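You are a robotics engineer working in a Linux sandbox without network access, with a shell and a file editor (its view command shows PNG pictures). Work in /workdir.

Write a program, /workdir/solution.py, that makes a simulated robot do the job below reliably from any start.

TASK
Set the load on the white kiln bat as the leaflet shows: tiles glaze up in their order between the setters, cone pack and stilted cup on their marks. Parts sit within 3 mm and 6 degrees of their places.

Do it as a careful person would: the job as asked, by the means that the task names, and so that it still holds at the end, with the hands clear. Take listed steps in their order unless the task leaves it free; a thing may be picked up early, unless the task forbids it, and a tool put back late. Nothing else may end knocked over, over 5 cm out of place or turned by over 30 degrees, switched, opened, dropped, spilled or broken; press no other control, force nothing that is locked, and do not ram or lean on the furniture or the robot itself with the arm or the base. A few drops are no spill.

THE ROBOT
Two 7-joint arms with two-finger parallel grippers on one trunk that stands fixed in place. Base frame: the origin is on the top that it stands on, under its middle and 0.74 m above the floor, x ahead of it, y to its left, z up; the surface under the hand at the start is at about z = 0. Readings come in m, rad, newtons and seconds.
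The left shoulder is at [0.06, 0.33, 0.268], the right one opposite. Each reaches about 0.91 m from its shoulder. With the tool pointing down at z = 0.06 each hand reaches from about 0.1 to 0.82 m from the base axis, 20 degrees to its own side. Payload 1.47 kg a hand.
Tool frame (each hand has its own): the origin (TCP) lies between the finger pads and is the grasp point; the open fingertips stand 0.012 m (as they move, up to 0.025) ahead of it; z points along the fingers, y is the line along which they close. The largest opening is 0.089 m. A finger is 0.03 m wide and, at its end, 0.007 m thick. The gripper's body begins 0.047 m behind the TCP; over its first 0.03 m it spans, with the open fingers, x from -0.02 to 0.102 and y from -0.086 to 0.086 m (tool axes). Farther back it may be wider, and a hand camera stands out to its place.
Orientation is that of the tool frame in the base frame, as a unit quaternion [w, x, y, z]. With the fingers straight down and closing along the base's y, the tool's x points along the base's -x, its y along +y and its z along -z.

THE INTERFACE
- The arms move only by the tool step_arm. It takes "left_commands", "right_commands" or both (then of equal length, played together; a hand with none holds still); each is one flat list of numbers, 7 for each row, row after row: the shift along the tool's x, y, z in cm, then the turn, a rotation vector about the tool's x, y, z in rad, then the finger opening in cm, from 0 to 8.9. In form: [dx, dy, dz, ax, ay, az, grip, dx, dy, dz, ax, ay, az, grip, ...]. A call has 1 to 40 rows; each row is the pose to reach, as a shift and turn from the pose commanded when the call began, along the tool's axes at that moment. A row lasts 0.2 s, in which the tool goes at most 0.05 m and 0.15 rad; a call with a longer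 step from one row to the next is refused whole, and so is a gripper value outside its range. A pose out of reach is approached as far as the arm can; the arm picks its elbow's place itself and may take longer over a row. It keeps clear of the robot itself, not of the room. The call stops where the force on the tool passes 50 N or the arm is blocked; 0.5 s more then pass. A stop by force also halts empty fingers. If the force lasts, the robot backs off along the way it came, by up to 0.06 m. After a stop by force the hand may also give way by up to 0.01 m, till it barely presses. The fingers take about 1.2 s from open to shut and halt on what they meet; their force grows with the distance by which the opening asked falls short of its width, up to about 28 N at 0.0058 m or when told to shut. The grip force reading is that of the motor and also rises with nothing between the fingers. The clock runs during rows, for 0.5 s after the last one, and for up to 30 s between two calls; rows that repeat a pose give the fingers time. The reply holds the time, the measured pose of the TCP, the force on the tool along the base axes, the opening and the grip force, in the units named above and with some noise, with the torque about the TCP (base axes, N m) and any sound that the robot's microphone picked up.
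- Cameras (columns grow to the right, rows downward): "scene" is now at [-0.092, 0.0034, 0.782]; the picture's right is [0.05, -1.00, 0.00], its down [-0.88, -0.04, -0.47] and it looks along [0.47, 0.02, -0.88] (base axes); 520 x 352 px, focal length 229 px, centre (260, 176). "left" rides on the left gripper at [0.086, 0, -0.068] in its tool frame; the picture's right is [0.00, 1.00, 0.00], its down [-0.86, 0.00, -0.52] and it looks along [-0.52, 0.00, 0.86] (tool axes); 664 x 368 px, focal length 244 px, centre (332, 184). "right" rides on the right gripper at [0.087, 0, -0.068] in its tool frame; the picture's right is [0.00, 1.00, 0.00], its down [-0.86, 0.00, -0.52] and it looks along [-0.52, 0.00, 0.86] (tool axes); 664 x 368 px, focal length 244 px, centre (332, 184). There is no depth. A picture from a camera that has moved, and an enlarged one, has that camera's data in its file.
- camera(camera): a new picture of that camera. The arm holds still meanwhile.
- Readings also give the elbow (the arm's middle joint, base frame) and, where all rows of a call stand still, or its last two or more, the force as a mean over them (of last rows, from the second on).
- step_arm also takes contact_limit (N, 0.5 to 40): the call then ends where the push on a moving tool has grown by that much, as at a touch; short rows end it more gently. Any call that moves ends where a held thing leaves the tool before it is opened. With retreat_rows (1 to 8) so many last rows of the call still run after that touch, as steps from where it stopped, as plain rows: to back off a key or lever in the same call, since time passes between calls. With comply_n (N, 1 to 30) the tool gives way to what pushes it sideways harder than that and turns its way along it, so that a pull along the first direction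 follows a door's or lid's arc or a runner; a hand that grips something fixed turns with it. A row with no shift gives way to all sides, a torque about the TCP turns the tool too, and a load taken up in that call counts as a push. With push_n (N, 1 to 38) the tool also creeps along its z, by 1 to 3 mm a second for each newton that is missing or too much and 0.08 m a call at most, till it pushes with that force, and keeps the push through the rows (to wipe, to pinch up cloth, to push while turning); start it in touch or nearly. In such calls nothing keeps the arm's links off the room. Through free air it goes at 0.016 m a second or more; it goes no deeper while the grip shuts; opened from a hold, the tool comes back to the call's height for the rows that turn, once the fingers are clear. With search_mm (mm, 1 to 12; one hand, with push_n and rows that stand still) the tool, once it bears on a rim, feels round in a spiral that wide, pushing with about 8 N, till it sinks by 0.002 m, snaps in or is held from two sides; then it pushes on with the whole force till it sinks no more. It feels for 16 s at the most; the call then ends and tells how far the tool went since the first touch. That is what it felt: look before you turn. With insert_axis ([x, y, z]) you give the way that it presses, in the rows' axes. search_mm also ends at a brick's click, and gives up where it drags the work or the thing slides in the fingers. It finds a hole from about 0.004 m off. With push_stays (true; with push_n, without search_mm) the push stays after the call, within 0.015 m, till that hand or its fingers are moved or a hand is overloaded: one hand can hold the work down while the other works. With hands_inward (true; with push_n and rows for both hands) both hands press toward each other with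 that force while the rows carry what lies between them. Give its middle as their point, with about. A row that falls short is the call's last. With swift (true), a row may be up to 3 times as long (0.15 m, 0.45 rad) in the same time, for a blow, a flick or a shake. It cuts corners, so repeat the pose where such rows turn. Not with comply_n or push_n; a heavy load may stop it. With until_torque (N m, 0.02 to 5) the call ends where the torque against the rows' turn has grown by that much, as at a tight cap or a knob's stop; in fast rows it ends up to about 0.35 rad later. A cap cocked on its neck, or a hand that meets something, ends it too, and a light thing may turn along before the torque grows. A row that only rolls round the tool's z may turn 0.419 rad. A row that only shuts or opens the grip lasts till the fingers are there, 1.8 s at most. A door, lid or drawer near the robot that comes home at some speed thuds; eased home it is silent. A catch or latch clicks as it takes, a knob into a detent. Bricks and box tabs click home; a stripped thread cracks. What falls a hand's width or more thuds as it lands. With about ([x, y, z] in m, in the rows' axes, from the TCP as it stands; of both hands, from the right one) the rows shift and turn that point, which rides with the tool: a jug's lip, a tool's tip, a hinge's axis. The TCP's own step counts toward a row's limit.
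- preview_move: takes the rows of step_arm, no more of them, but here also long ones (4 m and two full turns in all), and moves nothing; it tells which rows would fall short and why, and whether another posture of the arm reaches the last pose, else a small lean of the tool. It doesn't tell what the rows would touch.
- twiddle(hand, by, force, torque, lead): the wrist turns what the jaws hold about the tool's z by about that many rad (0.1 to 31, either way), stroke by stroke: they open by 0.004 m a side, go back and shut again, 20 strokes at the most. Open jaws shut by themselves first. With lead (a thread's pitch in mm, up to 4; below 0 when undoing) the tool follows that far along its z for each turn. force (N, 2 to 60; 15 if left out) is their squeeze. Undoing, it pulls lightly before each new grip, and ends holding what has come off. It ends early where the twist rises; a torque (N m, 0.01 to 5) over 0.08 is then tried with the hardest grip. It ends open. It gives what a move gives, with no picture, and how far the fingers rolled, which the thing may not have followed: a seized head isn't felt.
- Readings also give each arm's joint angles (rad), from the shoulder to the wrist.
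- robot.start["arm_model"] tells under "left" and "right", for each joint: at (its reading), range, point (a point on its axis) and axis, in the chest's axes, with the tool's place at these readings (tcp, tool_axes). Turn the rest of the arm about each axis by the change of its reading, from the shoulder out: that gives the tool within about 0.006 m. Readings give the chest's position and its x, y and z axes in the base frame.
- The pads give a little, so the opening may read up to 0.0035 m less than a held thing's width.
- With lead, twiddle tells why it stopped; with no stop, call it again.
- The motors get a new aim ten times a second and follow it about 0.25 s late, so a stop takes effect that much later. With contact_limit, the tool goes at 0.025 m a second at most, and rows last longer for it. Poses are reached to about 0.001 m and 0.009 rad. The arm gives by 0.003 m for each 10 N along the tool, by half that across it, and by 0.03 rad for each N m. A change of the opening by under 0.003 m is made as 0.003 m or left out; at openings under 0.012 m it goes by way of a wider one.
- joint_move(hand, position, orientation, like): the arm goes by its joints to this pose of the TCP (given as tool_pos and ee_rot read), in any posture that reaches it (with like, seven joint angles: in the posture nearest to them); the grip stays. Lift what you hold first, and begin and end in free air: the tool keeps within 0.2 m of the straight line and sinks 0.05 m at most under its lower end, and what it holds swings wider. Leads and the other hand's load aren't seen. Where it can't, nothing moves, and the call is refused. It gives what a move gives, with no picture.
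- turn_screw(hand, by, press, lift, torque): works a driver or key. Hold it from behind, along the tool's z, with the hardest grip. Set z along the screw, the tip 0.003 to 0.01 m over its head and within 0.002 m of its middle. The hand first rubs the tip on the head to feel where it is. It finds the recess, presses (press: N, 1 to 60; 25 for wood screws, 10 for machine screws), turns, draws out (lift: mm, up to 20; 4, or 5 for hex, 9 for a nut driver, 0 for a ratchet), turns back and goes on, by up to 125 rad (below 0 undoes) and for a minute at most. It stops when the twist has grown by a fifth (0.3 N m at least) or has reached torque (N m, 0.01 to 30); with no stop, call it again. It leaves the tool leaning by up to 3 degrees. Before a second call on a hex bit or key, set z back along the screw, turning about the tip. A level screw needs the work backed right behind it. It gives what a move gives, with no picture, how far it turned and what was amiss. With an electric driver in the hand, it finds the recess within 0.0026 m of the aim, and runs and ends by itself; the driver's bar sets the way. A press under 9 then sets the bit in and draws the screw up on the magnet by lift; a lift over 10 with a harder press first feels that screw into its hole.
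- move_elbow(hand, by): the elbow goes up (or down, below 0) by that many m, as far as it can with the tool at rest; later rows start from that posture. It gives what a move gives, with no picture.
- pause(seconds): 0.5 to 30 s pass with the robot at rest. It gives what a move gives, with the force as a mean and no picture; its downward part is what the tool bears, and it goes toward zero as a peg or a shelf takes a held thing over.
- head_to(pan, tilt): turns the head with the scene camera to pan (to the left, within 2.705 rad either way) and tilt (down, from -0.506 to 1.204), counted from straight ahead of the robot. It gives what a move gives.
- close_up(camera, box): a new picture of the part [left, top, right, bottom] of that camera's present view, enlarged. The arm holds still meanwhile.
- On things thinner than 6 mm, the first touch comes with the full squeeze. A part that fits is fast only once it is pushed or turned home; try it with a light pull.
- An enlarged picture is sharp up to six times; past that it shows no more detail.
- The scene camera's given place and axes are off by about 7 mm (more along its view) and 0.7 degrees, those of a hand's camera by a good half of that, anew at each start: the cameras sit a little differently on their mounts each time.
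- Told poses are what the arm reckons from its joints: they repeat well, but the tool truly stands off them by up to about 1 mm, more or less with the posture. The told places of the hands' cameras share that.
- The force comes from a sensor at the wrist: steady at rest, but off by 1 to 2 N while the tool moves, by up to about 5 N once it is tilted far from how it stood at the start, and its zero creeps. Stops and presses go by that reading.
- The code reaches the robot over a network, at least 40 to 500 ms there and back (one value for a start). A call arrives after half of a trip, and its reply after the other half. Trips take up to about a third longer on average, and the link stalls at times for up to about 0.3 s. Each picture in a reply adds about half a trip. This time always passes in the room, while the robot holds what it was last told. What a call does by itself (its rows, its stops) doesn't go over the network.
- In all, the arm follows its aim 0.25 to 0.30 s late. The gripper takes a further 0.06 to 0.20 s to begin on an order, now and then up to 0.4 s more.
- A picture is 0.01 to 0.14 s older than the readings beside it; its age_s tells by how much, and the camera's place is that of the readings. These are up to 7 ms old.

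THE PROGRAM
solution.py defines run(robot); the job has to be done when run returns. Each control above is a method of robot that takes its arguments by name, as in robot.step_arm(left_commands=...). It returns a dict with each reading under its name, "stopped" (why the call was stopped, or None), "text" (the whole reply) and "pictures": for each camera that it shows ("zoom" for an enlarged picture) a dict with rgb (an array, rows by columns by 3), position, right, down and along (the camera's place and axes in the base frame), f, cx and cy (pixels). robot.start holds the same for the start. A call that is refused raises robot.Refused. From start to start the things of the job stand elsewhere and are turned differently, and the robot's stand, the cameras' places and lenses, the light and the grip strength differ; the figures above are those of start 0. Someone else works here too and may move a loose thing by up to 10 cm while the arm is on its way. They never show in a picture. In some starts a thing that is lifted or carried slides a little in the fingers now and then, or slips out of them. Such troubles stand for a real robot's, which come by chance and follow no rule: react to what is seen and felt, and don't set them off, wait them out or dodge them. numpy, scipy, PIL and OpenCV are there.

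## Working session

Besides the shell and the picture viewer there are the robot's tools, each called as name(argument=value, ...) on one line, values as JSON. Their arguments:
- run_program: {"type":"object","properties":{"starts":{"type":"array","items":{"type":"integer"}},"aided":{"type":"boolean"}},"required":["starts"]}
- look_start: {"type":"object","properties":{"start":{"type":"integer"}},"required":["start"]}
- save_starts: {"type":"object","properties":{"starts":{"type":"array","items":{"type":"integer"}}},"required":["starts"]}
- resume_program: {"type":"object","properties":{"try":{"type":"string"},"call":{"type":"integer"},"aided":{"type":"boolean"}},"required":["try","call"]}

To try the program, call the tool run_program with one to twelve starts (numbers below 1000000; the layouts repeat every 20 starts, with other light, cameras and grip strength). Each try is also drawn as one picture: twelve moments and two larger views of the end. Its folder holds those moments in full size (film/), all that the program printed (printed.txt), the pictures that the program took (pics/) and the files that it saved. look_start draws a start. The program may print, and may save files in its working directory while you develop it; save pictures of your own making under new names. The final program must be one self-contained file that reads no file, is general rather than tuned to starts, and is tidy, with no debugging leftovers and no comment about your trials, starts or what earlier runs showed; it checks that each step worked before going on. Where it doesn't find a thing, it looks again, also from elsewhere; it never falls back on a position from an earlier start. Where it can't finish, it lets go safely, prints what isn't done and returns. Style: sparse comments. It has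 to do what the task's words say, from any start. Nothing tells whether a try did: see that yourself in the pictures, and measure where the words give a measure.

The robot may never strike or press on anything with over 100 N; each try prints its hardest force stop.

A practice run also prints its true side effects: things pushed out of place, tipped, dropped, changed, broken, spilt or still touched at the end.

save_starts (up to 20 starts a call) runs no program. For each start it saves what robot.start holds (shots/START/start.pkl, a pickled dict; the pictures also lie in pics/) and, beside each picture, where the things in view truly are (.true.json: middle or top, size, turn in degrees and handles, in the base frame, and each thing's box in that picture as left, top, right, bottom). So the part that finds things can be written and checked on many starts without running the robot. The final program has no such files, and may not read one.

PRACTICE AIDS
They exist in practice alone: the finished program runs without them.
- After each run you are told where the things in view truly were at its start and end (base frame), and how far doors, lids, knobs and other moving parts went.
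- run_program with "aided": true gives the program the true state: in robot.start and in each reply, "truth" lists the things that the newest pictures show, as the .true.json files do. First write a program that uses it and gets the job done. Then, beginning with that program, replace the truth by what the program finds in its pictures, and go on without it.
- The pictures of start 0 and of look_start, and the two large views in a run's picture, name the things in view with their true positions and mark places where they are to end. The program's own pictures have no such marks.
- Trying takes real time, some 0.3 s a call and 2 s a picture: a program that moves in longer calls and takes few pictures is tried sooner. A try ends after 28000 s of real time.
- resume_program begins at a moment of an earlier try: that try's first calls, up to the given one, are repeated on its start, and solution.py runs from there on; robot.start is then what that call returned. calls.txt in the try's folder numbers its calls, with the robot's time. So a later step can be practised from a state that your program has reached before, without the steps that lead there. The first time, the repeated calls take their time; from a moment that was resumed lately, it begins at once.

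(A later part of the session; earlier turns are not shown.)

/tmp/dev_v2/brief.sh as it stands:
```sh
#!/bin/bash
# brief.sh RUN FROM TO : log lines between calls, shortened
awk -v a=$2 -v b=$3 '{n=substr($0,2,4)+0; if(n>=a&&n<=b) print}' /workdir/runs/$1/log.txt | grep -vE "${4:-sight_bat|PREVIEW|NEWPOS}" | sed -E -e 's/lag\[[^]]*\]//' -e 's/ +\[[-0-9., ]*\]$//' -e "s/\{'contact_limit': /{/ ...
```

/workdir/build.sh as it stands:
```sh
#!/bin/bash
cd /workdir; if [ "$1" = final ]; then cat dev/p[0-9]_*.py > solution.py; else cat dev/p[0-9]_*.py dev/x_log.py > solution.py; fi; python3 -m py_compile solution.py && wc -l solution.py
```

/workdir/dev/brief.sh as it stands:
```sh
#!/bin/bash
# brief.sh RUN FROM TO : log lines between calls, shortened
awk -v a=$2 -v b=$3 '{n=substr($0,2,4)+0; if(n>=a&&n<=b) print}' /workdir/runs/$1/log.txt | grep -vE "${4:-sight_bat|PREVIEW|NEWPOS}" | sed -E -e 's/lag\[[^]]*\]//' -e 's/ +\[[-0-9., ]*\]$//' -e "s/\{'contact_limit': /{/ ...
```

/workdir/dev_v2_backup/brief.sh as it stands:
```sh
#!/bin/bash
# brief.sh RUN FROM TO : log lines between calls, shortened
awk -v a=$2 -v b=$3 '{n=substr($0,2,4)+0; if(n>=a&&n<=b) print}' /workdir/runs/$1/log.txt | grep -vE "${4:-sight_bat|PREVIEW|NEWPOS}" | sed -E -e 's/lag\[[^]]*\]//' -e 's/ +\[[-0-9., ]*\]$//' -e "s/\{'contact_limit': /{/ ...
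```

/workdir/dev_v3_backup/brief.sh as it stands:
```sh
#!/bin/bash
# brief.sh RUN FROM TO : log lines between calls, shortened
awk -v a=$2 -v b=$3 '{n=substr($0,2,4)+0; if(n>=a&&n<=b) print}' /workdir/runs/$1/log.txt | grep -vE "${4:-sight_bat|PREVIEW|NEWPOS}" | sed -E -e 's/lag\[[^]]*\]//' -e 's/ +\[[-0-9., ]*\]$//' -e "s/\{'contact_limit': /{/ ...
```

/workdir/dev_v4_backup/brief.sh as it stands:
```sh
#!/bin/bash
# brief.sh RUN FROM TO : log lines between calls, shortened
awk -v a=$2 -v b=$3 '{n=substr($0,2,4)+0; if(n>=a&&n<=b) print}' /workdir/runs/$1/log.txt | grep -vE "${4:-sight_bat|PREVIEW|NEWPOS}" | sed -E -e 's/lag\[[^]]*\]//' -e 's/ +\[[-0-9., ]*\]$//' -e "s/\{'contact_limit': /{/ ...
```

```bash
cd /workdir && bash dev/brief.sh 026_start312 529 660 'sight_bat|PREVIEW|NEWPOS|camera|close_up' 170 | head -150
```

```text
529 TRI 3 views (301.6,-164.9,15.7 y30.7 t1.5) 0.76
529 TRI 3 views (299.5,-162.1,19.5 y31.3 t28.2) 0.96
529 < retrace True stilt(299.5,-162.1,19.5 y31.3 t27.9) TRUE[305, -166, 26] y-92.0 t28 cpu7.3
529 > right stilt(299.5,-162.1,19.5 y31.3 t27.9)
529 > set_aside stilt(299.5,-162.1,19.5 y31.3 t27.9) [19 items]
529 > approach stilt(299.5,-162.1,19.5 y31.3 t27.9) [19 items]
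531 r 28r->(304.1,-169.6,107.7 y31.3 t27.9)  gap56.3 
533 < measure  stilt(300.1,-163.0,20.3 y31.5 t27.5)q0.97 TRUE[305, -166, 26] y-92.0 t28 
533 < approach plan(right c6.9 G(0.0,5.5,29.1 y0.0) o57,57 (304.5,-170.3,48.7 y31.5 t27.5)->(411.0,-218.8,41.1 y31.9))  
534 r 26r->(304.5,-170.3,48.7 y31.5 t27.5)  gap56.3  {5}
535 r 2r->(304.1,-170.1,48.4 y31.6 t27.8)  gap40.9    
537 r 6r->(304.1,-170.1,68.4 y31.6 t27.8)  gap40.9    
537 < pick  q0.91,0.92 grip[0.3, -0.5, 0.2, -0.2, 0.6, 0.4] bias[-0.1, 0.0, -0.1, 0.0, 0.1, -0.2] 
538 r 13r->(410.3,-218.8,75.9 y31.5 t0.7)  gap40.9    
539 < regauge  q0.94,0.94 free[-0.2, 0.5, 0.3, -0.0, 0.0, -0.0] used[0.0, 0.5, 0.5, -0.0, -0.0, 0.2](413.5,-223.3,47.7 y32.1 t0.2) TRUE[417, -224, 55] y-88.0 t0 
540 r 8r->(410.6,-219.2,52.4 y31.3 t0.7)  gap40.9  {4}  
541 r 13r->(410.6,-219.2,34.4 y31.3 t0.7)  gap40.9  {3} STOP row 9 (right hand): the force on the tool changed by as much as was asked; the
541 < lower 0.0001  
542 r 2r->(410.7,-219.6,40.5 y31.6 t0.7)  gap57.1    
543 r 9r->(410.7,-219.6,100.5 y31.6 t0.7)  gap57.1    
544 < measure  stilt(413.6,-223.5,12.0 y32.2)q0.99,0.99 TRUE[417, -224, 20] y-88.0 t0 
544 < set_aside True  
544 > review
545 r 16r->(266.5,-49.1,240.0 y-36.4)  gap88.8 
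547 < measure  pink tile(257.2,31.0,136.0 y-88.1)q0.99,0.99,0.99 TRUE[257, 30, 142] y-178.0 t0 
548 < measure  cone pack(296.4,-90.8,28.0 y-89.0)q0.99,0.99,0.99 TRUE[296, -92, 57] y-89.0 t0 
548 < inspect  SEAT pink tile(-54.2,1.1,108.0 y-0.2) err 1.4mm 0.2deg SEAT cone pack(68.9,35.8,-0.0 y-1.1) err 1.0mm 1.1deg 
548 > attempt stilt step
548 > approach stilt(413.6,-223.5,12.0 y32.2) [(236.6,-92.1,28.0 y-87.9)]
551 r 15r->(411.1,-228.3,97.6 y-27.8)  gap56.8 
553 < measure  stilt(413.4,-223.7,12.0 y32.2)q1.00,0.99 TRUE[417, -224, 20] y-88.0 t0 
555 r 25r->(418.9,-223.5,97.6 y92.2)  gap56.8 
557 < measure  stilt(413.4,-223.3,12.0 y32.1)q0.99,0.99 TRUE[417, -224, 20] y-88.0 t0 
557 < approach plan(right c3.4 G(0.0,5.5,25.6 y180.0) o57,57 (418.9,-223.1,37.6 y92.1)->(234.0,-96.9,53.6 y-27.9))  
558 r 18r->(418.9,-223.1,37.6 y92.1)  gap56.8  {5}
559 r 2r->(418.3,-223.5,37.8 y91.8 t0.3)  gap40.9    
561 r 6r->(418.3,-223.6,57.8 y91.9 t0.2)  gap40.9    
561 < pick  q0.87,0.88 grip[-0.7, -0.1, -0.2, 0.2, -0.0, -0.5] bias[0.0, 0.0, -0.1, 0.0, 0.1, 0.0] 
562 r 28r->(233.4,-96.7,88.8 y-27.4 t0.2)  gap40.9 
563 < regauge  q0.93,0.94 free[0.7, -0.4, 0.8, 0.0, 0.1, 0.1] used[0.0, -0.4, 1.5, -0.0, 0.0, 0.1](236.3,-91.6,63.5 y152.4 t0.1) TRUE[233, -96, 70] y152.0 t0 
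564 < sight_place (236.4,-92.3,28.0 y-87.9) q0.99 
565 r 8r->(232.9,-97.3,64.3 y-27.5 t0.2)  gap38.1  {4}  
566 r 13r->(232.9,-97.3,46.3 y-27.5 t0.2)  gap38.1  {3} STOP row 3 (right hand): the force on the tool changed by as much as was asked; the
567 r 13r->(232.9,-97.3,46.3 y-27.5 t0.2)  gap38.1  {3} STOP row 4 (right hand): the force on the tool changed by as much as was asked; the
567 < lower 0.0123  
568 r 6r->(232.9,-96.8,84.6 y-27.7 t0.6)  gap38.1    
569 r 11r->(232.9,-97.3,87.3 y-27.5 t0.2)  gap37.5    
570 < regauge  q0.46,0.27,0.25,0.34,0.46,0.43,0.48,0.45,0.46,0.48,0.45,0.44, free[-2.0, -0.0, -1.5, 0.0, 0.5, 0.3] used[-1.8, -1.6, -6.9, -0.1, 7.9, -0.0](238.5,-91.8,55.
571 < sight_place (236.4,-92.2,28.0 y-87.9) q0.99 
572 r 9r->(234.5,-99.8,94.2 y-27.5 t7.9)  gap37.5    
573 < regauge  q0.64,0.45,0.35,0.36,0.38,0.60,0.47,0.45,0.64,0.60,0.22,0.60, free[2.6, -0.1, -0.2, 0.0, -4.6, 0.1] used[2.6, -0.1, -0.2, 0.0, -4.6, 0.1](234.3,-91.3,63.0 
574 < sight_place (236.2,-92.4,28.0 y-87.9) q0.97 
575 r 3r->(234.3,-100.1,94.6 y-27.6 t3.3)  gap37.5    
576 < regauge  q0.46,0.38,0.34,0.32,0.39,0.42,0.65,0.54,0.46,0.62,0.49,0.70, free[0.8, -0.2, 0.7, 0.0, -3.5, 0.2] used[0.0, -0.0, -0.5, -0.0, 0.0, 0.2](236.5,-91.9,62.9 y
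577 < sight_place (236.4,-92.2,28.0 y-87.9) q1.00 
578 r 8r->(234.4,-99.9,72.1 y-27.8 t3.3)  gap37.5  {4}  
579 r 13r->(234.4,-99.9,54.1 y-27.8 t3.3)  gap37.5  {3} STOP row 7 (right hand): the force on the tool changed by as much as was asked; the
580 r 9r->(234.4,-99.9,54.1 y-27.8 t3.3)  gap37.5  {3} STOP row 3 (right hand): the force on the tool changed by as much as was asked; the
580 < lower 0.0058  
581 r 6r->(234.4,-99.7,85.9 y-27.8 t3.3)  gap37.5    
582 r 3r->(234.4,-99.9,95.1 y-27.8 t3.3)  gap37.5    
583 < regauge  q0.49,0.39,0.52,0.38,0.52,0.45,0.67,0.46,0.49,0.63,0.45,0.69, free[1.2, -0.2, 1.0, 0.0, -5.1, 0.3] used[0.0, -0.1, -0.3, -0.0, 0.0, 0.2](236.6,-91.9,62.7 y
584 < sight_place (236.5,-92.2,28.0 y-87.9) q0.99 
585 r 8r->(234.4,-100.0,72.4 y-28.0 t3.3)  gap37.5  {4}  
586 r 13r->(234.4,-100.0,54.4 y-28.0 t3.3)  gap37.5  {3} STOP row 7 (right hand): the force on the tool changed by as much as was asked; the
587 r 9r->(234.4,-100.0,54.4 y-28.0 t3.3)  gap37.5  {3} STOP row 4 (right hand): the force on the tool changed by as much as was asked; the
587 < lower 0.0052  
588 r 6r->(235.2,-99.6,85.6 y-27.8 t3.2)  gap37.5    
589 r 3r->(234.4,-100.0,95.4 y-28.0 t3.3)  gap37.5    
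590 < regauge  q0.48,0.42,0.40,0.31,0.41,0.45,0.62,0.53,0.48,0.62,0.43,0.64, free[0.9, 0.0, 1.3, 0.0, -4.5, 0.2] used[0.0, 0.2, 0.1, -0.0, 0.0, 0.2](237.0,-92.7,62.6 y151
591 < sight_place (236.3,-92.4,28.0 y-87.9) q0.99 
592 r 8r->(234.4,-100.0,72.3 y-28.2 t3.3)  gap37.5  {4}  
593 r 13r->(234.4,-100.0,54.3 y-28.2 t3.3)  gap37.5  {3} STOP row 7 (right hand): the force on the tool changed by as much as was asked; the
594 r 9r->(234.4,-100.0,54.3 y-28.2 t3.3)  gap37.5  {3} STOP row 4 (right hand): the force on the tool changed by as much as was asked; the
594 < lower 0.0055  
595 r 6r->(234.7,-99.6,85.8 y-28.4 t3.6)  gap37.5    
596 r 3r->(234.4,-100.0,95.3 y-28.2 t3.3)  gap37.5    
597 < regauge  q0.53,0.39,0.38,0.37,0.57,0.41,0.63,0.51,0.53,0.66,0.46,0.68, free[1.6, 0.0, 1.0, 0.0, -5.4, 0.3] used[-0.0, 0.2, 0.2, -0.0, 0.0, 0.2](236.4,-92.7,63.2 y15
598 < sight_place (236.4,-92.4,28.0 y-87.9) q0.99 
599 r 8r->(234.5,-99.7,72.1 y-28.4 t3.3)  gap37.5  {4}  
600 r 13r->(234.5,-99.7,54.1 y-28.4 t3.3)  gap37.5  {3} STOP row 7 (right hand): the force on the tool changed by as much as was asked; the
601 r 9r->(234.5,-99.7,54.1 y-28.4 t3.3)  gap37.5  {3} STOP row 3 (right hand): the force on the tool changed by as much as was asked; the
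601 < lower 0.0055  
602 r 6r->(235.6,-99.6,85.6 y-28.3 t3.0)  gap37.5    
602 ! attempt Mishap('the stilt does not settle on its place')
602 > recover
602 > put_back
603 r 28r->(420.0,-221.1,59.1 y91.0 t3.3)  gap37.5 
604 r 3r->(420.0,-221.1,56.1 y91.0 t3.3)  gap37.5  {4}  
605 r 13r->(420.0,-221.1,38.1 y91.0 t3.3)  gap37.5  {3} STOP row 7 (right hand): the force on the tool changed by as much as was asked; the
606 r 9r->(420.0,-221.1,38.1 y91.0 t3.3)  gap37.5  {3} STOP row 3 (right hand): the force on the tool changed by as much as was asked; the
606 < lower 0.0054  
607 r 2r->(420.6,-221.1,49.5 y91.3 t3.3)  gap53.2    
608 r 8r->(420.6,-221.1,109.5 y91.3 t3.3)  gap53.2    
609 r 8r->(420.1,-221.1,169.3 y91.3 t3.2)  gap53.2    
609 > attempt stilt step
609 > approach stilt(413.3,-223.1,17.4 y-88.2 t0.2) [(236.4,-92.4,28.0 y-87.9)]
610 r 19r->(350.5,-574.7,320.0 y51.6)  gap53.2 
613 l 44r->(410.4,-218.4,102.9 y-148.2 t0.2)  gap57.1 
615 < measure  stilt(413.2,-227.0,12.0 y35.2)q0.50,0.47,0.58,0.99,0.99 TRUE[418, -227, 20] y-85.0 t0 
615 < approach plan(left c5.1 G(0.0,5.5,25.6 y180.0) o57,57 (410.1,-222.5,37.6 y-144.8)->(233.9,-97.2,53.6 y-27.9))  
616 l 19r->(410.1,-222.5,37.6 y-144.8)  gap57.1  {5}
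617 l 2r->(410.1,-222.3,37.5 y-144.4 t0.3)  gap40.9    
619 l 6r->(410.1,-222.3,57.6 y-144.4 t0.4)  gap40.9    
619 < pick  q0.93,0.94 grip[0.1, 0.0, 0.0, -0.3, 0.2, 0.1] bias[0.4, -0.0, -0.3, 0.0, -0.3, 0.1] 
620 l 28r->(234.1,-97.2,88.6 y-28.0 t0.4)  gap40.9 
621 < regauge  q0.97,0.97 free[0.9, 0.2, 0.0, -0.0, 0.1, -0.0] used[0.0, 0.2, 0.8, -0.0, 0.0, -0.1](236.3,-92.0,63.9 y151.8 t0.1) TRUE[234, -88, 71] y32.0 t0 
622 < sight_place (235.6,-93.1,28.0 y-88.0) q0.97 
623 l 8r->(233.3,-97.7,64.8 y-28.1 t0.4)  gap40.9  {4}  
624 l 12r->(233.3,-97.7,46.8 y-28.1 t0.4)  gap40.9  {3} STOP row 9 (left hand): the force on the tool changed by as much as was asked; the c
624 < lower 0.0005  
625 l 2r->(233.4,-97.8,53.3 y-27.8 t0.4)  gap56.8    
626 l 8r->(233.4,-97.8,113.3 y-27.8 t0.4)  gap56.8    
628 < measure  stilt(235.1,-93.1,28.0 y152.2)q1.00,0.99,0.99 TRUE[234, -90, 36] y32.0 t0 
628 < inspect  SEAT stilt(68.0,-24.4,-0.0 y-119.8) err 0.4mm 0.2deg 
628 > attempt cup step
628 > approach cup(395.6,-309.0,12.0 y-0.0) [(235.5,-93.1,43.0 y-88.0)]
629 l 37r->(350.5,574.9,320.0 y-51.6)  gap56.8 
631 r 21r->(395.6,-309.0,123.5 y-45.0)  gap67.2 
633 < measure  cup(395.0,-308.5,12.0 y-0.0)q0.98,1.00 TRUE[395, -309, 36] y-88.0 t0 
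633 < approach plan(right c0.1 G(0.0,0.0,48.5 y0.0) o67,67 (395.0,-308.5,60.5 y-45.0)->(235.5,-93.1,91.5 y-58.0))  
634 r 18r->(395.0,-308.5,60.5 y-45.0)  gap67.2  {5}
635 r 2r->(395.5,-308.8,60.9 y-45.3 t0.2)  gap52.4    
637 r 6r->(395.5,-308.8,81.1 y-45.3 t0.2)  gap52.4    
637 < pick  q0.74,0.83 grip[-0.9, 0.4, -0.6, -0.1, 0.2, 0.3] bias[-0.4, 0.1, -0.7, 0.0, -0.1, 0.0] 
638 r 3r->(394.4,-304.4,90.1 y-45.5 t0.2)  gap52.4    
638 DROP cup (394.2,-303.1,41.3 y-44.9)
639 r 2r->(394.3,-303.9,90.4 y-45.2 t0.2)  gap55.2    
640 r 2r->(394.3,-304.0,90.3 y-45.3 t0.2)  gap43.1    
641 LANDED cup  TRUE[394, -305, 36] y-84.0 t0 gap 43
641 ! attempt Mishap('the cup slipped out of the fingers')
641 > recover
642 r 2r->(394.3,-304.0,90.3 y-45.3 t0.2)  gap57.1    
643 r 8r->(394.3,-304.0,150.3 y-45.3 t0.2)  gap57.1    
643 > find_again cup (394.2,-303.2,41.2 y-45.0)
643 > retrace cup (394.2,-303.2,41.2 y-45.0)
644 r 15r->(391.7,-312.9,216.0 y-104.3)  gap88.8 
646 r 21r->(404.1,-302.4,216.0 y4.6)  gap88.8 
648 r 21r->(390.2,-294.0,216.0 y113.4)  gap88.8 
649 TRI 3 views (394.2,-303.7,12.3 y-0.0 t0.7) 0.92
649 < retrace True cup(394.4,-304.0,12.0 y-0.0) TRUE[394, -305, 36] y-84.0 t0 cpu1.7
649 > review
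650 r 29r->(265.9,-50.3,240.0 y-36.4)  gap88.8 
652 < measure  pink tile(257.1,30.5,136.0 y-88.1)q0.98,0.99,0.99 TRUE[257, 30, 142] y-178.0 t0 
653 < measure  cone pack(296.2,-91.1,28.0 y-89.0)q1.00,0.98,0.98 TRUE[296, -92, 57] y-89.0 t0 
654 < measure  stilt(236.0,-92.4,28.0 y152.3)q0.99,0.99,0.99 TRUE[234, -90, 36] y32.0 t0 
654 < inspect  SEAT pink tile(-54.0,1.1,108.0 y-0.2) err 1.5mm 0.2deg SEAT cone pack(68.9,35.8,0.0 y-1.1) err 0.9mm 1.1deg SEAT stilt(68.1,-24.4,0.0 y-119.8) err 0.4mm 0.
654 > attempt cup step
654 > approach cup(394.4,-304.0,12.0 y-0.0) [(236.4,-92.3,43.0 y-87.9)]
656 r 16r->(394.4,-304.0,123.5 y-60.0)  gap66.9 
```

```bash
cd /workdir && ./build.sh final && md5sum solution.py && tail -15 solution.py
```

```text
1644 solution.py
783381222b67627d852f6fa0a940f3ae  solution.py
    def finish(self):
        self.persist('clearing of the hands', self.clear_hands)


def run(robot):
    job = Job(robot)
    for task in (job.do, job.finish):
        try:
            task()
        except Exception as trouble:
            print(f'Stopped: {trouble}.')
    undone = [step.part.name for step in job.steps if not step.done] if job.steps else ['the whole load']
    if job.doubtful:
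        undone.append('the last check')
    print(f'Not done: {", ".join(undone)}.' if undone else 'The load is set.')
```

run_program(starts=[230,231,232,233,234,235,236,237,238,239])

```text
start 230: the program ran to its end; ended at 433 s after 236 calls; force stops 0; side effects: none; picture: runs/027_start230/film.png
truly, at the start (base frame, m): test kiln bat middle [0.29, -0.034, 0.022], turned -89.0 degrees; blue unfired tile middle [0.432, -0.151, 0.026], turned -89.0 degrees; tile setter middle [0.27, 0.206, 0.035], turned -85.0 degrees; yellow unfired tile middle [0.431, -0.071, 0.026], turned -89.0 degrees; tile setter middle [0.4, 0.218, 0.035], turned -95.0 degrees; green unfired tile middle [0.428, 0.088, 0.026], turned -89.0 degrees; tile setter middle [0.278, -0.274, 0.035], turned -84.0 degrees; pink unfired tile middle [0.429, 0.008, 0.026], turned -89.0 degrees; witness cone pack middle [0.444, -0.236, 0.041], turned -89.0 degrees; three point stilt middle [0.375, -0.238, 0.02], turned -89.0 degrees; teal unfired cup middle [0.422, -0.322, 0.036], turned -89.0 degrees; kiln load leaflet middle [0.624, -0.08, 0.133], turned -85.0 degrees; kiln load ware board middle [0.342, -0.033, 0.01], turned -89.0 degrees; teal t-shirt middle [0.318, -0.515, 0.035], its own corners (two of the hem, then the upper outer ends) [[0.238, -0.509, 0.002], [0.317, -0.489, 0.001], [0.336, -0.613, 0.001], [0.258, -0.442, 0.003]], the middle of its top edge [0.411, -0.567, 0.002], 18% lying open; blue towel middle [0.377, 0.441, 0.019], its own corners [[0.434, 0.523, 0.001], [0.484, 0.376, 0.002], [0.388, 0.366, 0.029], [0.263, 0.481, 0.001]], 25% lying open
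truly, at the end (base frame, m): test kiln bat middle [0.29, -0.034, 0.022], turned -89.0 degrees; blue unfired tile middle [0.289, 0.02, 0.034], turned -89.0 degrees; tile setter middle [0.289, 0.022, 0.045], turned -89.0 degrees; yellow unfired tile middle [0.289, 0.021, 0.07], turned -89.0 degrees; tile setter middle [0.289, 0.022, 0.081], turned -89.0 degrees; green unfired tile middle [0.288, 0.022, 0.106], turned -89.0 degrees; tile setter middle [0.289, 0.022, 0.117], turned -89.0 degrees; pink unfired tile middle [0.289, 0.021, 0.142], turned -89.0 degrees; witness cone pack middle [0.327, -0.102, 0.057], turned -89.0 degrees; three point stilt middle [0.271, -0.102, 0.036], turned -89.0 degrees; teal unfired cup middle [0.267, -0.103, 0.067], turned -88.0 degrees; teal t-shirt middle [0.318, -0.515, 0.035], its own corners (two of the hem, then the upper outer ends) [[0.238, -0.509, 0.002], [0.317, -0.489, 0.001], [0.336, -0.613, 0.001], [0.258, -0.442, 0.003]], the middle of its top edge [0.411, -0.567, 0.002], 18% lying open; blue towel middle [0.377, 0.441, 0.019], its own corners [[0.434, 0.523, 0.001], [0.484, 0.376, 0.002], [0.388, 0.366, 0.029], [0.263, 0.481, 0.001]], 25% lying open; folded teal t-shirt middle [0.155, -0.768, 0.031], turned -89.0 degrees; folded teal t-shirt middle [0.163, -0.763, 0.01], turned -91.0 degrees
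At the setter: the left arm stopped (stopped in row 14 (left hand): the force on the tool changed by as much as was asked; the commanded pose now lies on the row's line, as far along as the tool got).
At the setter: the setter is not where it was.
The load is set.

start 231: the program ran to its end; ended at 380 s after 205 calls; force stops 0; side effects: none; picture: runs/027_start231/film.png
truly, at the start (base frame, m): test kiln bat middle [0.242, 0.018, 0.022], turned -89.0 degrees; blue unfired tile middle [0.384, -0.1, 0.026], turned -89.0 degrees; tile setter middle [0.222, 0.258, 0.035], turned -85.0 degrees; yellow unfired tile middle [0.383, -0.02, 0.026], turned -89.0 degrees; tile setter middle [0.351, 0.27, 0.035], turned -95.0 degrees; green unfired tile middle [0.38, 0.14, 0.026], turned -89.0 degrees; tile setter middle [0.23, -0.222, 0.035], turned -84.0 degrees; pink unfired tile middle [0.381, 0.06, 0.026], turned -89.0 degrees; witness cone pack middle [0.396, -0.184, 0.041], turned -89.0 degrees; three point stilt middle [0.327, -0.186, 0.02], turned -89.0 degrees; teal unfired cup middle [0.374, -0.27, 0.036], turned -89.0 degrees; kiln load leaflet middle [0.561, 0.059, 0.133], turned -89.0 degrees; kiln load ware board middle [0.294, 0.019, 0.01], turned -89.0 degrees; teal t-shirt middle [0.268, -0.465, 0.035], its own corners (two of the hem, then the upper outer ends) [[0.188, -0.459, 0.002], [0.267, -0.439, 0.001], [0.286, -0.563, 0.001], [0.208, -0.391, 0.003]], the middle of its top edge [0.361, -0.517, 0.002], 18% lying open
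truly, at the end (base frame, m): test kiln bat middle [0.242, 0.018, 0.022], turned -89.0 degrees; blue unfired tile middle [0.241, 0.071, 0.034], turned -89.0 degrees; tile setter middle [0.241, 0.073, 0.045], turned -89.0 degrees; yellow unfired tile middle [0.241, 0.072, 0.07], turned -89.0 degrees; tile setter middle [0.241, 0.073, 0.081], turned -89.0 degrees; green unfired tile middle [0.241, 0.072, 0.106], turned -89.0 degrees; tile setter middle [0.241, 0.072, 0.117], turned -89.0 degrees; pink unfired tile middle [0.242, 0.072, 0.142], turned -89.0 degrees; witness cone pack middle [0.279, -0.05, 0.057], turned -89.0 degrees; three point stilt middle [0.224, -0.05, 0.036], turned -89.0 degrees; teal unfired cup middle [0.22, -0.051, 0.067], turned -88.0 degrees; blue towel middle [0.327, 0.491, 0.019], its own corners [[0.384, 0.573, 0.001], [0.434, 0.426, 0.002], [0.338, 0.416, 0.029], [0.213, 0.531, 0.001]], 25% lying open; teal t-shirt middle [0.268, -0.465, 0.035], its own corners (two of the hem, then the upper outer ends) [[0.188, -0.459, 0.002], [0.267, -0.439, 0.001], [0.286, -0.563, 0.001], [0.208, -0.391, 0.003]], the middle of its top edge [0.361, -0.517, 0.002], 18% lying open; folded teal t-shirt middle [0.105, -0.718, 0.031], turned -89.0 degrees; folded teal t-shirt middle [0.114, -0.713, 0.01], turned -91.0 degrees
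The load is set.

start 232: the program ran to its end; ended at 383 s after 216 calls; force stops 0; side effects: none; picture: runs/027_start232/film.png
truly, at the start (base frame, m): test kiln bat middle [0.258, -0.024, 0.022], turned -88.0 degrees; blue unfired tile middle [0.402, -0.139, 0.026], turned -88.0 degrees; tile setter middle [0.233, 0.215, 0.035], turned -84.0 degrees; yellow unfired tile middle [0.399, -0.059, 0.026], turned -88.0 degrees; tile setter middle [0.374, 0.262, 0.035], turned 165.0 degrees; green unfired tile middle [0.393, 0.101, 0.026], turned -88.0 degrees; tile setter middle [0.25, -0.265, 0.035], turned -83.0 degrees; pink unfired tile middle [0.396, 0.021, 0.026], turned -88.0 degrees; witness cone pack middle [0.415, -0.224, 0.041], turned -88.0 degrees; three point stilt middle [0.346, -0.226, 0.02], turned -88.0 degrees; teal unfired cup middle [0.395, -0.309, 0.036], turned -88.0 degrees; kiln load leaflet middle [0.58, -0.107, 0.133], turned -90.0 degrees; kiln load ware board middle [0.31, -0.022, 0.01], turned -88.0 degrees; teal t-shirt middle [0.268, -0.515, 0.035], its own corners (two of the hem, then the upper outer ends) [[0.188, -0.509, 0.002], [0.267, -0.489, 0.001], [0.286, -0.613, 0.001], [0.208, -0.441, 0.003]], the middle of its top edge [0.361, -0.567, 0.002], 18% lying open; blue towel middle [0.327, 0.441, 0.019], its own corners [[0.384, 0.523, 0.001], [0.434, 0.376, 0.002], [0.338, 0.366, 0.029], [0.213, 0.481, 0.001]], 25% lying open
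truly, at the end (base frame, m): test kiln bat middle [0.258, -0.024, 0.022], turned -88.0 degrees; blue unfired tile middle [0.255, 0.031, 0.034], turned -88.0 degrees; tile setter middle [0.256, 0.031, 0.045], turned -88.0 degrees; yellow unfired tile middle [0.256, 0.031, 0.07], turned -88.0 degrees; tile setter middle [0.256, 0.031, 0.081], turned 92.0 degrees; green unfired tile middle [0.256, 0.031, 0.106], turned -88.0 degrees; tile setter middle [0.256, 0.03, 0.117], turned -88.0 degrees; pink unfired tile middle [0.256, 0.031, 0.142], turned -88.0 degrees; witness cone pack middle [0.297, -0.091, 0.057], turned -89.0 degrees; three point stilt middle [0.239, -0.092, 0.036], turned -88.0 degrees; teal unfired cup middle [0.236, -0.092, 0.067], turned -71.0 degrees; teal t-shirt middle [0.268, -0.515, 0.035], its own corners (two of the hem, then the upper outer ends) [[0.188, -0.509, 0.002], [0.267, -0.489, 0.001], [0.286, -0.613, 0.001], [0.208, -0.441, 0.003]], the middle of its top edge [0.361, -0.567, 0.002], 18% lying open; blue towel middle [0.327, 0.441, 0.019], its own corners [[0.384, 0.523, 0.001], [0.434, 0.376, 0.002], [0.338, 0.366, 0.029], [0.213, 0.481, 0.001]], 25% lying open; folded teal t-shirt middle [0.105, -0.768, 0.031], turned -89.0 degrees; folded teal t-shirt middle [0.114, -0.763, 0.01], turned -91.0 degrees
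The load is set.

start 233: the program ran to its end; ended at 389 s after 207 calls; force stops 0; side effects: none; picture: runs/027_start233/film.png
truly, at the start (base frame, m): test kiln bat middle [0.305, 0.134, 0.022], turned -89.0 degrees; blue unfired tile middle [0.448, 0.018, 0.026], turned -89.0 degrees; tile setter middle [0.283, 0.374, 0.035], turned -85.0 degrees; yellow unfired tile middle [0.446, 0.098, 0.026], turned -89.0 degrees; tile setter middle [0.422, 0.369, 0.035], turned -142.0 degrees; green unfired tile middle [0.442, 0.258, 0.026], turned -89.0 degrees; tile setter middle [0.295, -0.106, 0.035], turned -84.0 degrees; pink unfired tile middle [0.444, 0.178, 0.026], turned -89.0 degrees; witness cone pack middle [0.46, -0.067, 0.041], turned -89.0 degrees; three point stilt middle [0.391, -0.069, 0.02], turned -89.0 degrees; teal unfired cup middle [0.439, -0.172, 0.036], turned -133.0 degrees; kiln load leaflet middle [0.631, 0.11, 0.133], turned -88.0 degrees; kiln load ware board middle [0.357, 0.135, 0.01], turned -89.0 degrees; blue towel middle [0.377, 0.591, 0.019], its own corners [[0.434, 0.673, 0.001], [0.484, 0.526, 0.002], [0.388, 0.516, 0.029], [0.263, 0.631, 0.001]], 25% lying open
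truly, at the end (base frame, m): test kiln bat middle [0.305, 0.134, 0.022], turned -89.0 degrees; blue unfired tile middle [0.304, 0.189, 0.034], turned -89.0 degrees; tile setter middle [0.304, 0.189, 0.045], turned -88.0 degrees; yellow unfired tile middle [0.303, 0.19, 0.07], turned -88.0 degrees; tile setter middle [0.304, 0.189, 0.081], turned -88.0 degrees; green unfired tile middle [0.304, 0.189, 0.106], turned -89.0 degrees; tile setter middle [0.304, 0.189, 0.117], turned -88.0 degrees; pink unfired tile middle [0.304, 0.19, 0.142], turned -89.0 degrees; witness cone pack middle [0.343, 0.066, 0.057], turned -89.0 degrees; three point stilt middle [0.287, 0.065, 0.036], turned -89.0 degrees; teal unfired cup middle [0.283, 0.065, 0.067], turned -131.0 degrees; blue towel middle [0.377, 0.591, 0.019], its own corners [[0.434, 0.673, 0.001], [0.484, 0.526, 0.002], [0.388, 0.516, 0.029], [0.263, 0.631, 0.001]], 25% lying open; folded teal t-shirt middle [0.155, -0.618, 0.031], turned -89.0 degrees; teal t-shirt middle [0.318, -0.365, 0.035], its own corners (two of the hem, then the upper outer ends) [[0.238, -0.359, 0.002], [0.317, -0.339, 0.001], [0.336, -0.463, 0.001], [0.258, -0.292, 0.003]], the middle of its top edge [0.411, -0.417, 0.002], 18% lying open; folded teal t-shirt middle [0.163, -0.613, 0.01], turned -91.0 degrees
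The load is set.

start 234: the program ran to its end; ended at 407 s after 206 calls; force stops 0; side effects: none; picture: runs/027_start234/film.png
truly, at the start (base frame, m): test kiln bat middle [0.282, 0.135, 0.022], turned 116.0 degrees; blue unfired tile middle [0.439, 0.011, 0.026], turned -89.0 degrees; tile setter middle [0.277, 0.368, 0.035], turned -85.0 degrees; yellow unfired tile middle [0.438, 0.091, 0.026], turned -89.0 degrees; tile setter middle [0.398, 0.423, 0.035], turned 79.0 degrees; green unfired tile middle [0.435, 0.251, 0.026], turned -89.0 degrees; tile setter middle [0.286, -0.112, 0.035], turned -84.0 degrees; pink unfired tile middle [0.437, 0.171, 0.026], turned -89.0 degrees; witness cone pack middle [0.451, -0.074, 0.041], turned -89.0 degrees; three point stilt middle [0.382, -0.075, 0.02], turned -89.0 degrees; teal unfired cup middle [0.429, -0.159, 0.036], turned -89.0 degrees; kiln load ware board middle [0.349, 0.129, 0.01], turned -89.0 degrees; kiln load leaflet middle [0.631, 0.131, 0.133], turned -86.0 degrees; teal t-shirt middle [0.318, -0.365, 0.035], its own corners (two of the hem, then the upper outer ends) [[0.238, -0.359, 0.002], [0.317, -0.339, 0.001], [0.336, -0.463, 0.001], [0.258, -0.291, 0.003]], the middle of its top edge [0.411, -0.417, 0.002], 18% lying open
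truly, at the end (base frame, m): test kiln bat middle [0.282, 0.135, 0.022], turned 116.0 degrees; blue unfired tile middle [0.307, 0.085, 0.034], turned -64.0 degrees; tile setter middle [0.307, 0.086, 0.081], turned -64.0 degrees; yellow unfired tile middle [0.307, 0.085, 0.07], turned -64.0 degrees; tile setter middle [0.307, 0.086, 0.117], turned 116.0 degrees; green unfired tile middle [0.306, 0.087, 0.106], turned -64.0 degrees; tile setter middle [0.306, 0.086, 0.045], turned -64.0 degrees; pink unfired tile middle [0.306, 0.086, 0.142], turned -64.0 degrees; witness cone pack middle [0.22, 0.181, 0.057], turned 117.0 degrees; three point stilt middle [0.277, 0.205, 0.036], turned -124.0 degrees; teal unfired cup middle [0.274, 0.208, 0.067], turned -78.0 degrees; blue towel middle [0.377, 0.591, 0.019], its own corners [[0.434, 0.673, 0.001], [0.484, 0.526, 0.002], [0.388, 0.516, 0.029], [0.263, 0.631, 0.001]], 25% lying open; folded teal t-shirt middle [0.155, -0.618, 0.031], turned -89.0 degrees; teal t-shirt middle [0.318, -0.365, 0.035], its own corners (two of the hem, then the upper outer ends) [[0.238, -0.359, 0.002], [0.317, -0.339, 0.001], [0.336, -0.463, 0.001], [0.258, -0.291, 0.003]], the middle of its top edge [0.411, -0.417, 0.002], 18% lying open; folded teal t-shirt middle [0.164, -0.613, 0.01], turned -91.0 degrees
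The load is set.

start 235: the program ran to its end; ended at 410 s after 209 calls; force stops 0; side effects: none; picture: runs/027_start235/film.png
truly, at the start (base frame, m): test kiln bat middle [0.248, 0.03, 0.022], turned -89.0 degrees; blue unfired tile middle [0.39, -0.088, 0.026], turned -89.0 degrees; tile setter middle [0.227, 0.269, 0.035], turned -85.0 degrees; yellow unfired tile middle [0.389, -0.008, 0.026], turned -89.0 degrees; tile setter middle [0.357, 0.282, 0.035], turned -95.0 degrees; green unfired tile middle [0.386, 0.152, 0.026], turned -89.0 degrees; tile setter middle [0.237, -0.211, 0.035], turned -84.0 degrees; pink unfired tile middle [0.387, 0.072, 0.026], turned -89.0 degrees; witness cone pack middle [0.402, -0.172, 0.041], turned -89.0 degrees; three point stilt middle [0.333, -0.174, 0.02], turned -89.0 degrees; teal unfired cup middle [0.381, -0.258, 0.036], turned -89.0 degrees; kiln load leaflet middle [0.584, 0.116, 0.133], turned -87.0 degrees; kiln load ware board middle [0.3, 0.031, 0.01], turned -89.0 degrees; blue towel middle [0.327, 0.491, 0.019], its own corners [[0.384, 0.573, 0.001], [0.434, 0.426, 0.002], [0.338, 0.416, 0.029], [0.213, 0.531, 0.001]], 25% lying open
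truly, at the end (base frame, m): test kiln bat middle [0.248, 0.03, 0.022], turned -89.0 degrees; blue unfired tile middle [0.247, 0.085, 0.034], turned -89.0 degrees; tile setter middle [0.247, 0.085, 0.045], turned -89.0 degrees; yellow unfired tile middle [0.247, 0.085, 0.07], turned -89.0 degrees; tile setter middle [0.247, 0.084, 0.081], turned -89.0 degrees; green unfired tile middle [0.247, 0.084, 0.106], turned -89.0 degrees; tile setter middle [0.247, 0.084, 0.117], turned -88.0 degrees; pink unfired tile middle [0.247, 0.085, 0.142], turned -89.0 degrees; witness cone pack middle [0.286, -0.038, 0.057], turned -89.0 degrees; three point stilt middle [0.23, -0.039, 0.036], turned -88.0 degrees; teal unfired cup middle [0.226, -0.039, 0.067], turned -88.0 degrees; blue towel middle [0.327, 0.491, 0.019], its own corners [[0.384, 0.573, 0.001], [0.434, 0.426, 0.002], [0.338, 0.416, 0.029], [0.213, 0.531, 0.001]], 25% lying open; teal t-shirt middle [0.268, -0.465, 0.035], its own corners (two of the hem, then the upper outer ends) [[0.188, -0.459, 0.002], [0.267, -0.439, 0.001], [0.286, -0.563, 0.001], [0.208, -0.391, 0.003]], the middle of its top edge [0.361, -0.517, 0.002], 18% lying open; folded teal t-shirt middle [0.105, -0.718, 0.031], turned -89.0 degrees; folded teal t-shirt middle [0.114, -0.713, 0.01], turned -91.0 degrees
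The load is set.

start 236: the program ran to its end; ended at 443 s after 231 calls; force stops 0; side effects: none; picture: runs/027_start236/film.png
truly, at the start (base frame, m): test kiln bat middle [0.285, 0.035, 0.022], turned -86.0 degrees; blue unfired tile middle [0.434, -0.074, 0.026], turned -86.0 degrees; tile setter middle [0.247, 0.25, 0.035], turned 136.0 degrees; yellow unfired tile middle [0.428, 0.005, 0.026], turned -86.0 degrees; tile setter middle [0.38, 0.293, 0.035], turned -92.0 degrees; green unfired tile middle [0.416, 0.165, 0.026], turned -86.0 degrees; tile setter middle [0.288, -0.206, 0.035], turned -81.0 degrees; pink unfired tile middle [0.422, 0.085, 0.026], turned -86.0 degrees; witness cone pack middle [0.45, -0.158, 0.041], turned -86.0 degrees; three point stilt middle [0.382, -0.164, 0.02], turned -86.0 degrees; teal unfired cup middle [0.434, -0.245, 0.036], turned -86.0 degrees; kiln load ware board middle [0.337, 0.039, 0.01], turned -86.0 degrees; kiln load leaflet middle [0.617, 0.026, 0.133], turned -87.0 degrees; teal t-shirt middle [0.318, -0.465, 0.035], its own corners (two of the hem, then the upper outer ends) [[0.238, -0.459, 0.002], [0.317, -0.439, 0.001], [0.336, -0.563, 0.001], [0.258, -0.392, 0.003]], the middle of its top edge [0.411, -0.517, 0.002], 18% lying open
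truly, at the end (base frame, m): test kiln bat middle [0.285, 0.035, 0.022], turned -86.0 degrees; blue unfired tile middle [0.281, 0.089, 0.034], turned -85.0 degrees; tile setter middle [0.281, 0.09, 0.045], turned 94.0 degrees; yellow unfired tile middle [0.281, 0.089, 0.07], turned -85.0 degrees; tile setter middle [0.282, 0.09, 0.081], turned -86.0 degrees; green unfired tile middle [0.281, 0.089, 0.106], turned -86.0 degrees; tile setter middle [0.281, 0.089, 0.117], turned -86.0 degrees; pink unfired tile middle [0.281, 0.09, 0.142], turned -86.0 degrees; witness cone pack middle [0.327, -0.032, 0.057], turned -86.0 degrees; three point stilt middle [0.271, -0.035, 0.036], turned -86.0 degrees; teal unfired cup middle [0.266, -0.036, 0.067], turned -93.0 degrees; teal t-shirt middle [0.318, -0.465, 0.035], its own corners (two of the hem, then the upper outer ends) [[0.238, -0.459, 0.002], [0.317, -0.439, 0.001], [0.336, -0.563, 0.001], [0.258, -0.392, 0.003]], the middle of its top edge [0.411, -0.517, 0.002], 18% lying open; blue towel middle [0.377, 0.491, 0.019], its own corners [[0.434, 0.573, 0.001], [0.484, 0.426, 0.002], [0.388, 0.416, 0.029], [0.263, 0.531, 0.001]], 25% lying open; folded teal t-shirt middle [0.155, -0.718, 0.031], turned -89.0 degrees; folded teal t-shirt middle [0.163, -0.713, 0.01], turned -91.0 degrees
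At the cone pack: the cone pack slipped out of the fingers.
The load is set.

start 237: the program ran to its end; ended at 388 s after 211 calls; force stops 0; side effects: none; picture: runs/027_start237/film.png
truly, at the start (base frame, m): test kiln bat middle [0.25, 0.015, 0.022], turned -91.0 degrees; blue unfired tile middle [0.387, -0.108, 0.026], turned -91.0 degrees; tile setter middle [0.238, 0.255, 0.035], turned -87.0 degrees; yellow unfired tile middle [0.389, -0.028, 0.026], turned -91.0 degrees; tile setter middle [0.38, 0.304, 0.035], turned 20.0 degrees; green unfired tile middle [0.392, 0.132, 0.026], turned -91.0 degrees; tile setter middle [0.229, -0.225, 0.035], turned -86.0 degrees; pink unfired tile middle [0.39, 0.052, 0.026], turned -91.0 degrees; witness cone pack middle [0.393, -0.175, 0.041], turned -5.0 degrees; three point stilt middle [0.327, -0.192, 0.02], turned -91.0 degrees; teal unfired cup middle [0.388, -0.286, 0.036], turned 44.0 degrees; kiln load leaflet middle [0.554, -0.002, 0.133], turned -91.0 degrees; kiln load ware board middle [0.302, 0.014, 0.01], turned -91.0 degrees; teal t-shirt middle [0.268, -0.465, 0.035], its own corners (two of the hem, then the upper outer ends) [[0.188, -0.459, 0.002], [0.267, -0.439, 0.001], [0.286, -0.563, 0.001], [0.208, -0.391, 0.003]], the middle of its top edge [0.361, -0.517, 0.002], 18% lying open
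truly, at the end (base frame, m): test kiln bat middle [0.25, 0.015, 0.022], turned -91.0 degrees; blue unfired tile middle [0.251, 0.069, 0.034], turned -91.0 degrees; tile setter middle [0.251, 0.07, 0.045], turned -91.0 degrees; yellow unfired tile middle [0.251, 0.069, 0.07], turned -91.0 degrees; tile setter middle [0.251, 0.069, 0.081], turned -91.0 degrees; green unfired tile middle [0.251, 0.07, 0.106], turned -92.0 degrees; tile setter middle [0.252, 0.068, 0.117], turned -91.0 degrees; pink unfired tile middle [0.252, 0.069, 0.142], turned -91.0 degrees; witness cone pack middle [0.285, -0.054, 0.057], turned -91.0 degrees; three point stilt middle [0.229, -0.053, 0.036], turned -91.0 degrees; teal unfired cup middle [0.225, -0.054, 0.067], turned 43.0 degrees; blue towel middle [0.327, 0.491, 0.019], its own corners [[0.384, 0.573, 0.001], [0.434, 0.426, 0.002], [0.338, 0.416, 0.029], [0.213, 0.531, 0.001]], 25% lying open; teal t-shirt middle [0.268, -0.465, 0.035], its own corners (two of the hem, then the upper outer ends) [[0.188, -0.459, 0.002], [0.267, -0.439, 0.001], [0.286, -0.563, 0.001], [0.208, -0.391, 0.003]], the middle of its top edge [0.361, -0.517, 0.002], 18% lying open; folded teal t-shirt middle [0.105, -0.718, 0.031], turned -89.0 degrees; folded teal t-shirt middle [0.114, -0.713, 0.01], turned -91.0 degrees
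The load is set.

start 238: the program ran to its end; ended at 501 s after 228 calls; force stops 0; side effects: none; picture: runs/027_start238/film.png
truly, at the start (base frame, m): test kiln bat middle [0.232, 0.12, 0.022], turned -88.0 degrees; blue unfired tile middle [0.377, 0.005, 0.026], turned -88.0 degrees; tile setter middle [0.208, 0.359, 0.035], turned -84.0 degrees; yellow unfired tile middle [0.374, 0.085, 0.026], turned -88.0 degrees; tile setter middle [0.338, 0.414, 0.035], turned 27.0 degrees; green unfired tile middle [0.368, 0.245, 0.026], turned -88.0 degrees; tile setter middle [0.225, -0.121, 0.035], turned -83.0 degrees; pink unfired tile middle [0.371, 0.165, 0.026], turned -88.0 degrees; witness cone pack middle [0.39, -0.08, 0.041], turned -88.0 degrees; three point stilt middle [0.321, -0.082, 0.02], turned -88.0 degrees; teal unfired cup middle [0.382, -0.166, 0.036], turned -82.0 degrees; kiln load leaflet middle [0.576, 0.212, 0.133], turned -88.0 degrees; blue towel middle [0.327, 0.591, 0.019], its own corners [[0.384, 0.673, 0.001], [0.434, 0.526, 0.002], [0.338, 0.516, 0.029], [0.213, 0.631, 0.001]], 25% lying open; kiln load ware board middle [0.284, 0.122, 0.01], turned -88.0 degrees
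truly, at the end (base frame, m): test kiln bat middle [0.233, 0.12, 0.022], turned -88.0 degrees; blue unfired tile middle [0.23, 0.175, 0.034], turned -88.0 degrees; tile setter middle [0.231, 0.175, 0.045], turned 92.0 degrees; yellow unfired tile middle [0.231, 0.175, 0.07], turned -88.0 degrees; tile setter middle [0.231, 0.175, 0.081], turned -88.0 degrees; green unfired tile middle [0.231, 0.175, 0.106], turned -88.0 degrees; tile setter middle [0.231, 0.176, 0.117], turned -88.0 degrees; pink unfired tile middle [0.23, 0.175, 0.142], turned -88.0 degrees; witness cone pack middle [0.271, 0.053, 0.057], turned -88.0 degrees; three point stilt middle [0.215, 0.051, 0.036], turned -88.0 degrees; teal unfired cup middle [0.211, 0.052, 0.067], turned -94.0 degrees; blue towel middle [0.327, 0.591, 0.019], its own corners [[0.384, 0.673, 0.001], [0.434, 0.526, 0.002], [0.338, 0.516, 0.029], [0.213, 0.631, 0.001]], 25% lying open; teal t-shirt middle [0.268, -0.365, 0.035], its own corners (two of the hem, then the upper outer ends) [[0.188, -0.359, 0.002], [0.267, -0.339, 0.001], [0.286, -0.463, 0.001], [0.208, -0.291, 0.003]], the middle of its top edge [0.361, -0.417, 0.002], 18% lying open; folded teal t-shirt middle [0.105, -0.618, 0.031], turned -89.0 degrees; folded teal t-shirt middle [0.114, -0.613, 0.01], turned -91.0 degrees
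The load is set.

start 239: the program ran to its end; ended at 469 s after 259 calls; force stops 0; side effects: none; picture: runs/027_start239/film.png
truly, at the start (base frame, m): test kiln bat middle [0.29, 0.021, 0.022], turned -87.0 degrees; blue unfired tile middle [0.436, -0.091, 0.026], turned -87.0 degrees; tile setter middle [0.26, 0.259, 0.035], turned -83.0 degrees; yellow unfired tile middle [0.432, -0.011, 0.026], turned -87.0 degrees; tile setter middle [0.389, 0.277, 0.035], turned -93.0 degrees; green unfired tile middle [0.423, 0.149, 0.026], turned -87.0 degrees; tile setter middle [0.287, -0.22, 0.035], turned -82.0 degrees; pink unfired tile middle [0.427, 0.069, 0.026], turned -87.0 degrees; witness cone pack middle [0.471, -0.178, 0.041], turned 132.0 degrees; three point stilt middle [0.382, -0.179, 0.02], turned -87.0 degrees; teal unfired cup middle [0.433, -0.262, 0.036], turned -87.0 degrees; kiln load ware board middle [0.342, 0.024, 0.01], turned -87.0 degrees; teal t-shirt middle [0.318, -0.465, 0.035], its own corners (two of the hem, then the upper outer ends) [[0.238, -0.459, 0.002], [0.317, -0.439, 0.001], [0.336, -0.563, 0.001], [0.258, -0.391, 0.003]], the middle of its top edge [0.411, -0.517, 0.002], 18% lying open; kiln load leaflet middle [0.626, 0.023, 0.133], turned -87.0 degrees
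truly, at the end (base frame, m): test kiln bat middle [0.29, 0.021, 0.022], turned -87.0 degrees; blue unfired tile middle [0.287, 0.075, 0.034], turned -87.0 degrees; tile setter middle [0.287, 0.075, 0.045], turned -87.0 degrees; yellow unfired tile middle [0.287, 0.076, 0.07], turned -87.0 degrees; tile setter middle [0.287, 0.075, 0.081], turned -87.0 degrees; green unfired tile middle [0.287, 0.075, 0.106], turned -87.0 degrees; tile setter middle [0.286, 0.075, 0.117], turned -87.0 degrees; pink unfired tile middle [0.287, 0.075, 0.142], turned -87.0 degrees; witness cone pack middle [0.33, -0.046, 0.057], turned -87.0 degrees; three point stilt middle [0.273, -0.048, 0.036], turned -87.0 degrees; teal unfired cup middle [0.27, -0.049, 0.067], turned -98.0 degrees; teal t-shirt middle [0.318, -0.465, 0.035], its own corners (two of the hem, then the upper outer ends) [[0.238, -0.459, 0.002], [0.317, -0.439, 0.001], [0.336, -0.563, 0.001], [0.258, -0.391, 0.003]], the middle of its top edge [0.411, -0.517, 0.002], 18% lying open; blue towel middle [0.377, 0.491, 0.019], its own corners [[0.434, 0.573, 0.001], [0.484, 0.426, 0.002], [0.388, 0.416, 0.029], [0.263, 0.531, 0.001]], 25% lying open; folded teal t-shirt middle [0.155, -0.718, 0.031], turned -89.0 degrees; folded teal t-shirt middle [0.164, -0.713, 0.01], turned -91.0 degrees
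At the pink tile: the pink tile slipped out of the fingers.
The load is set.
```

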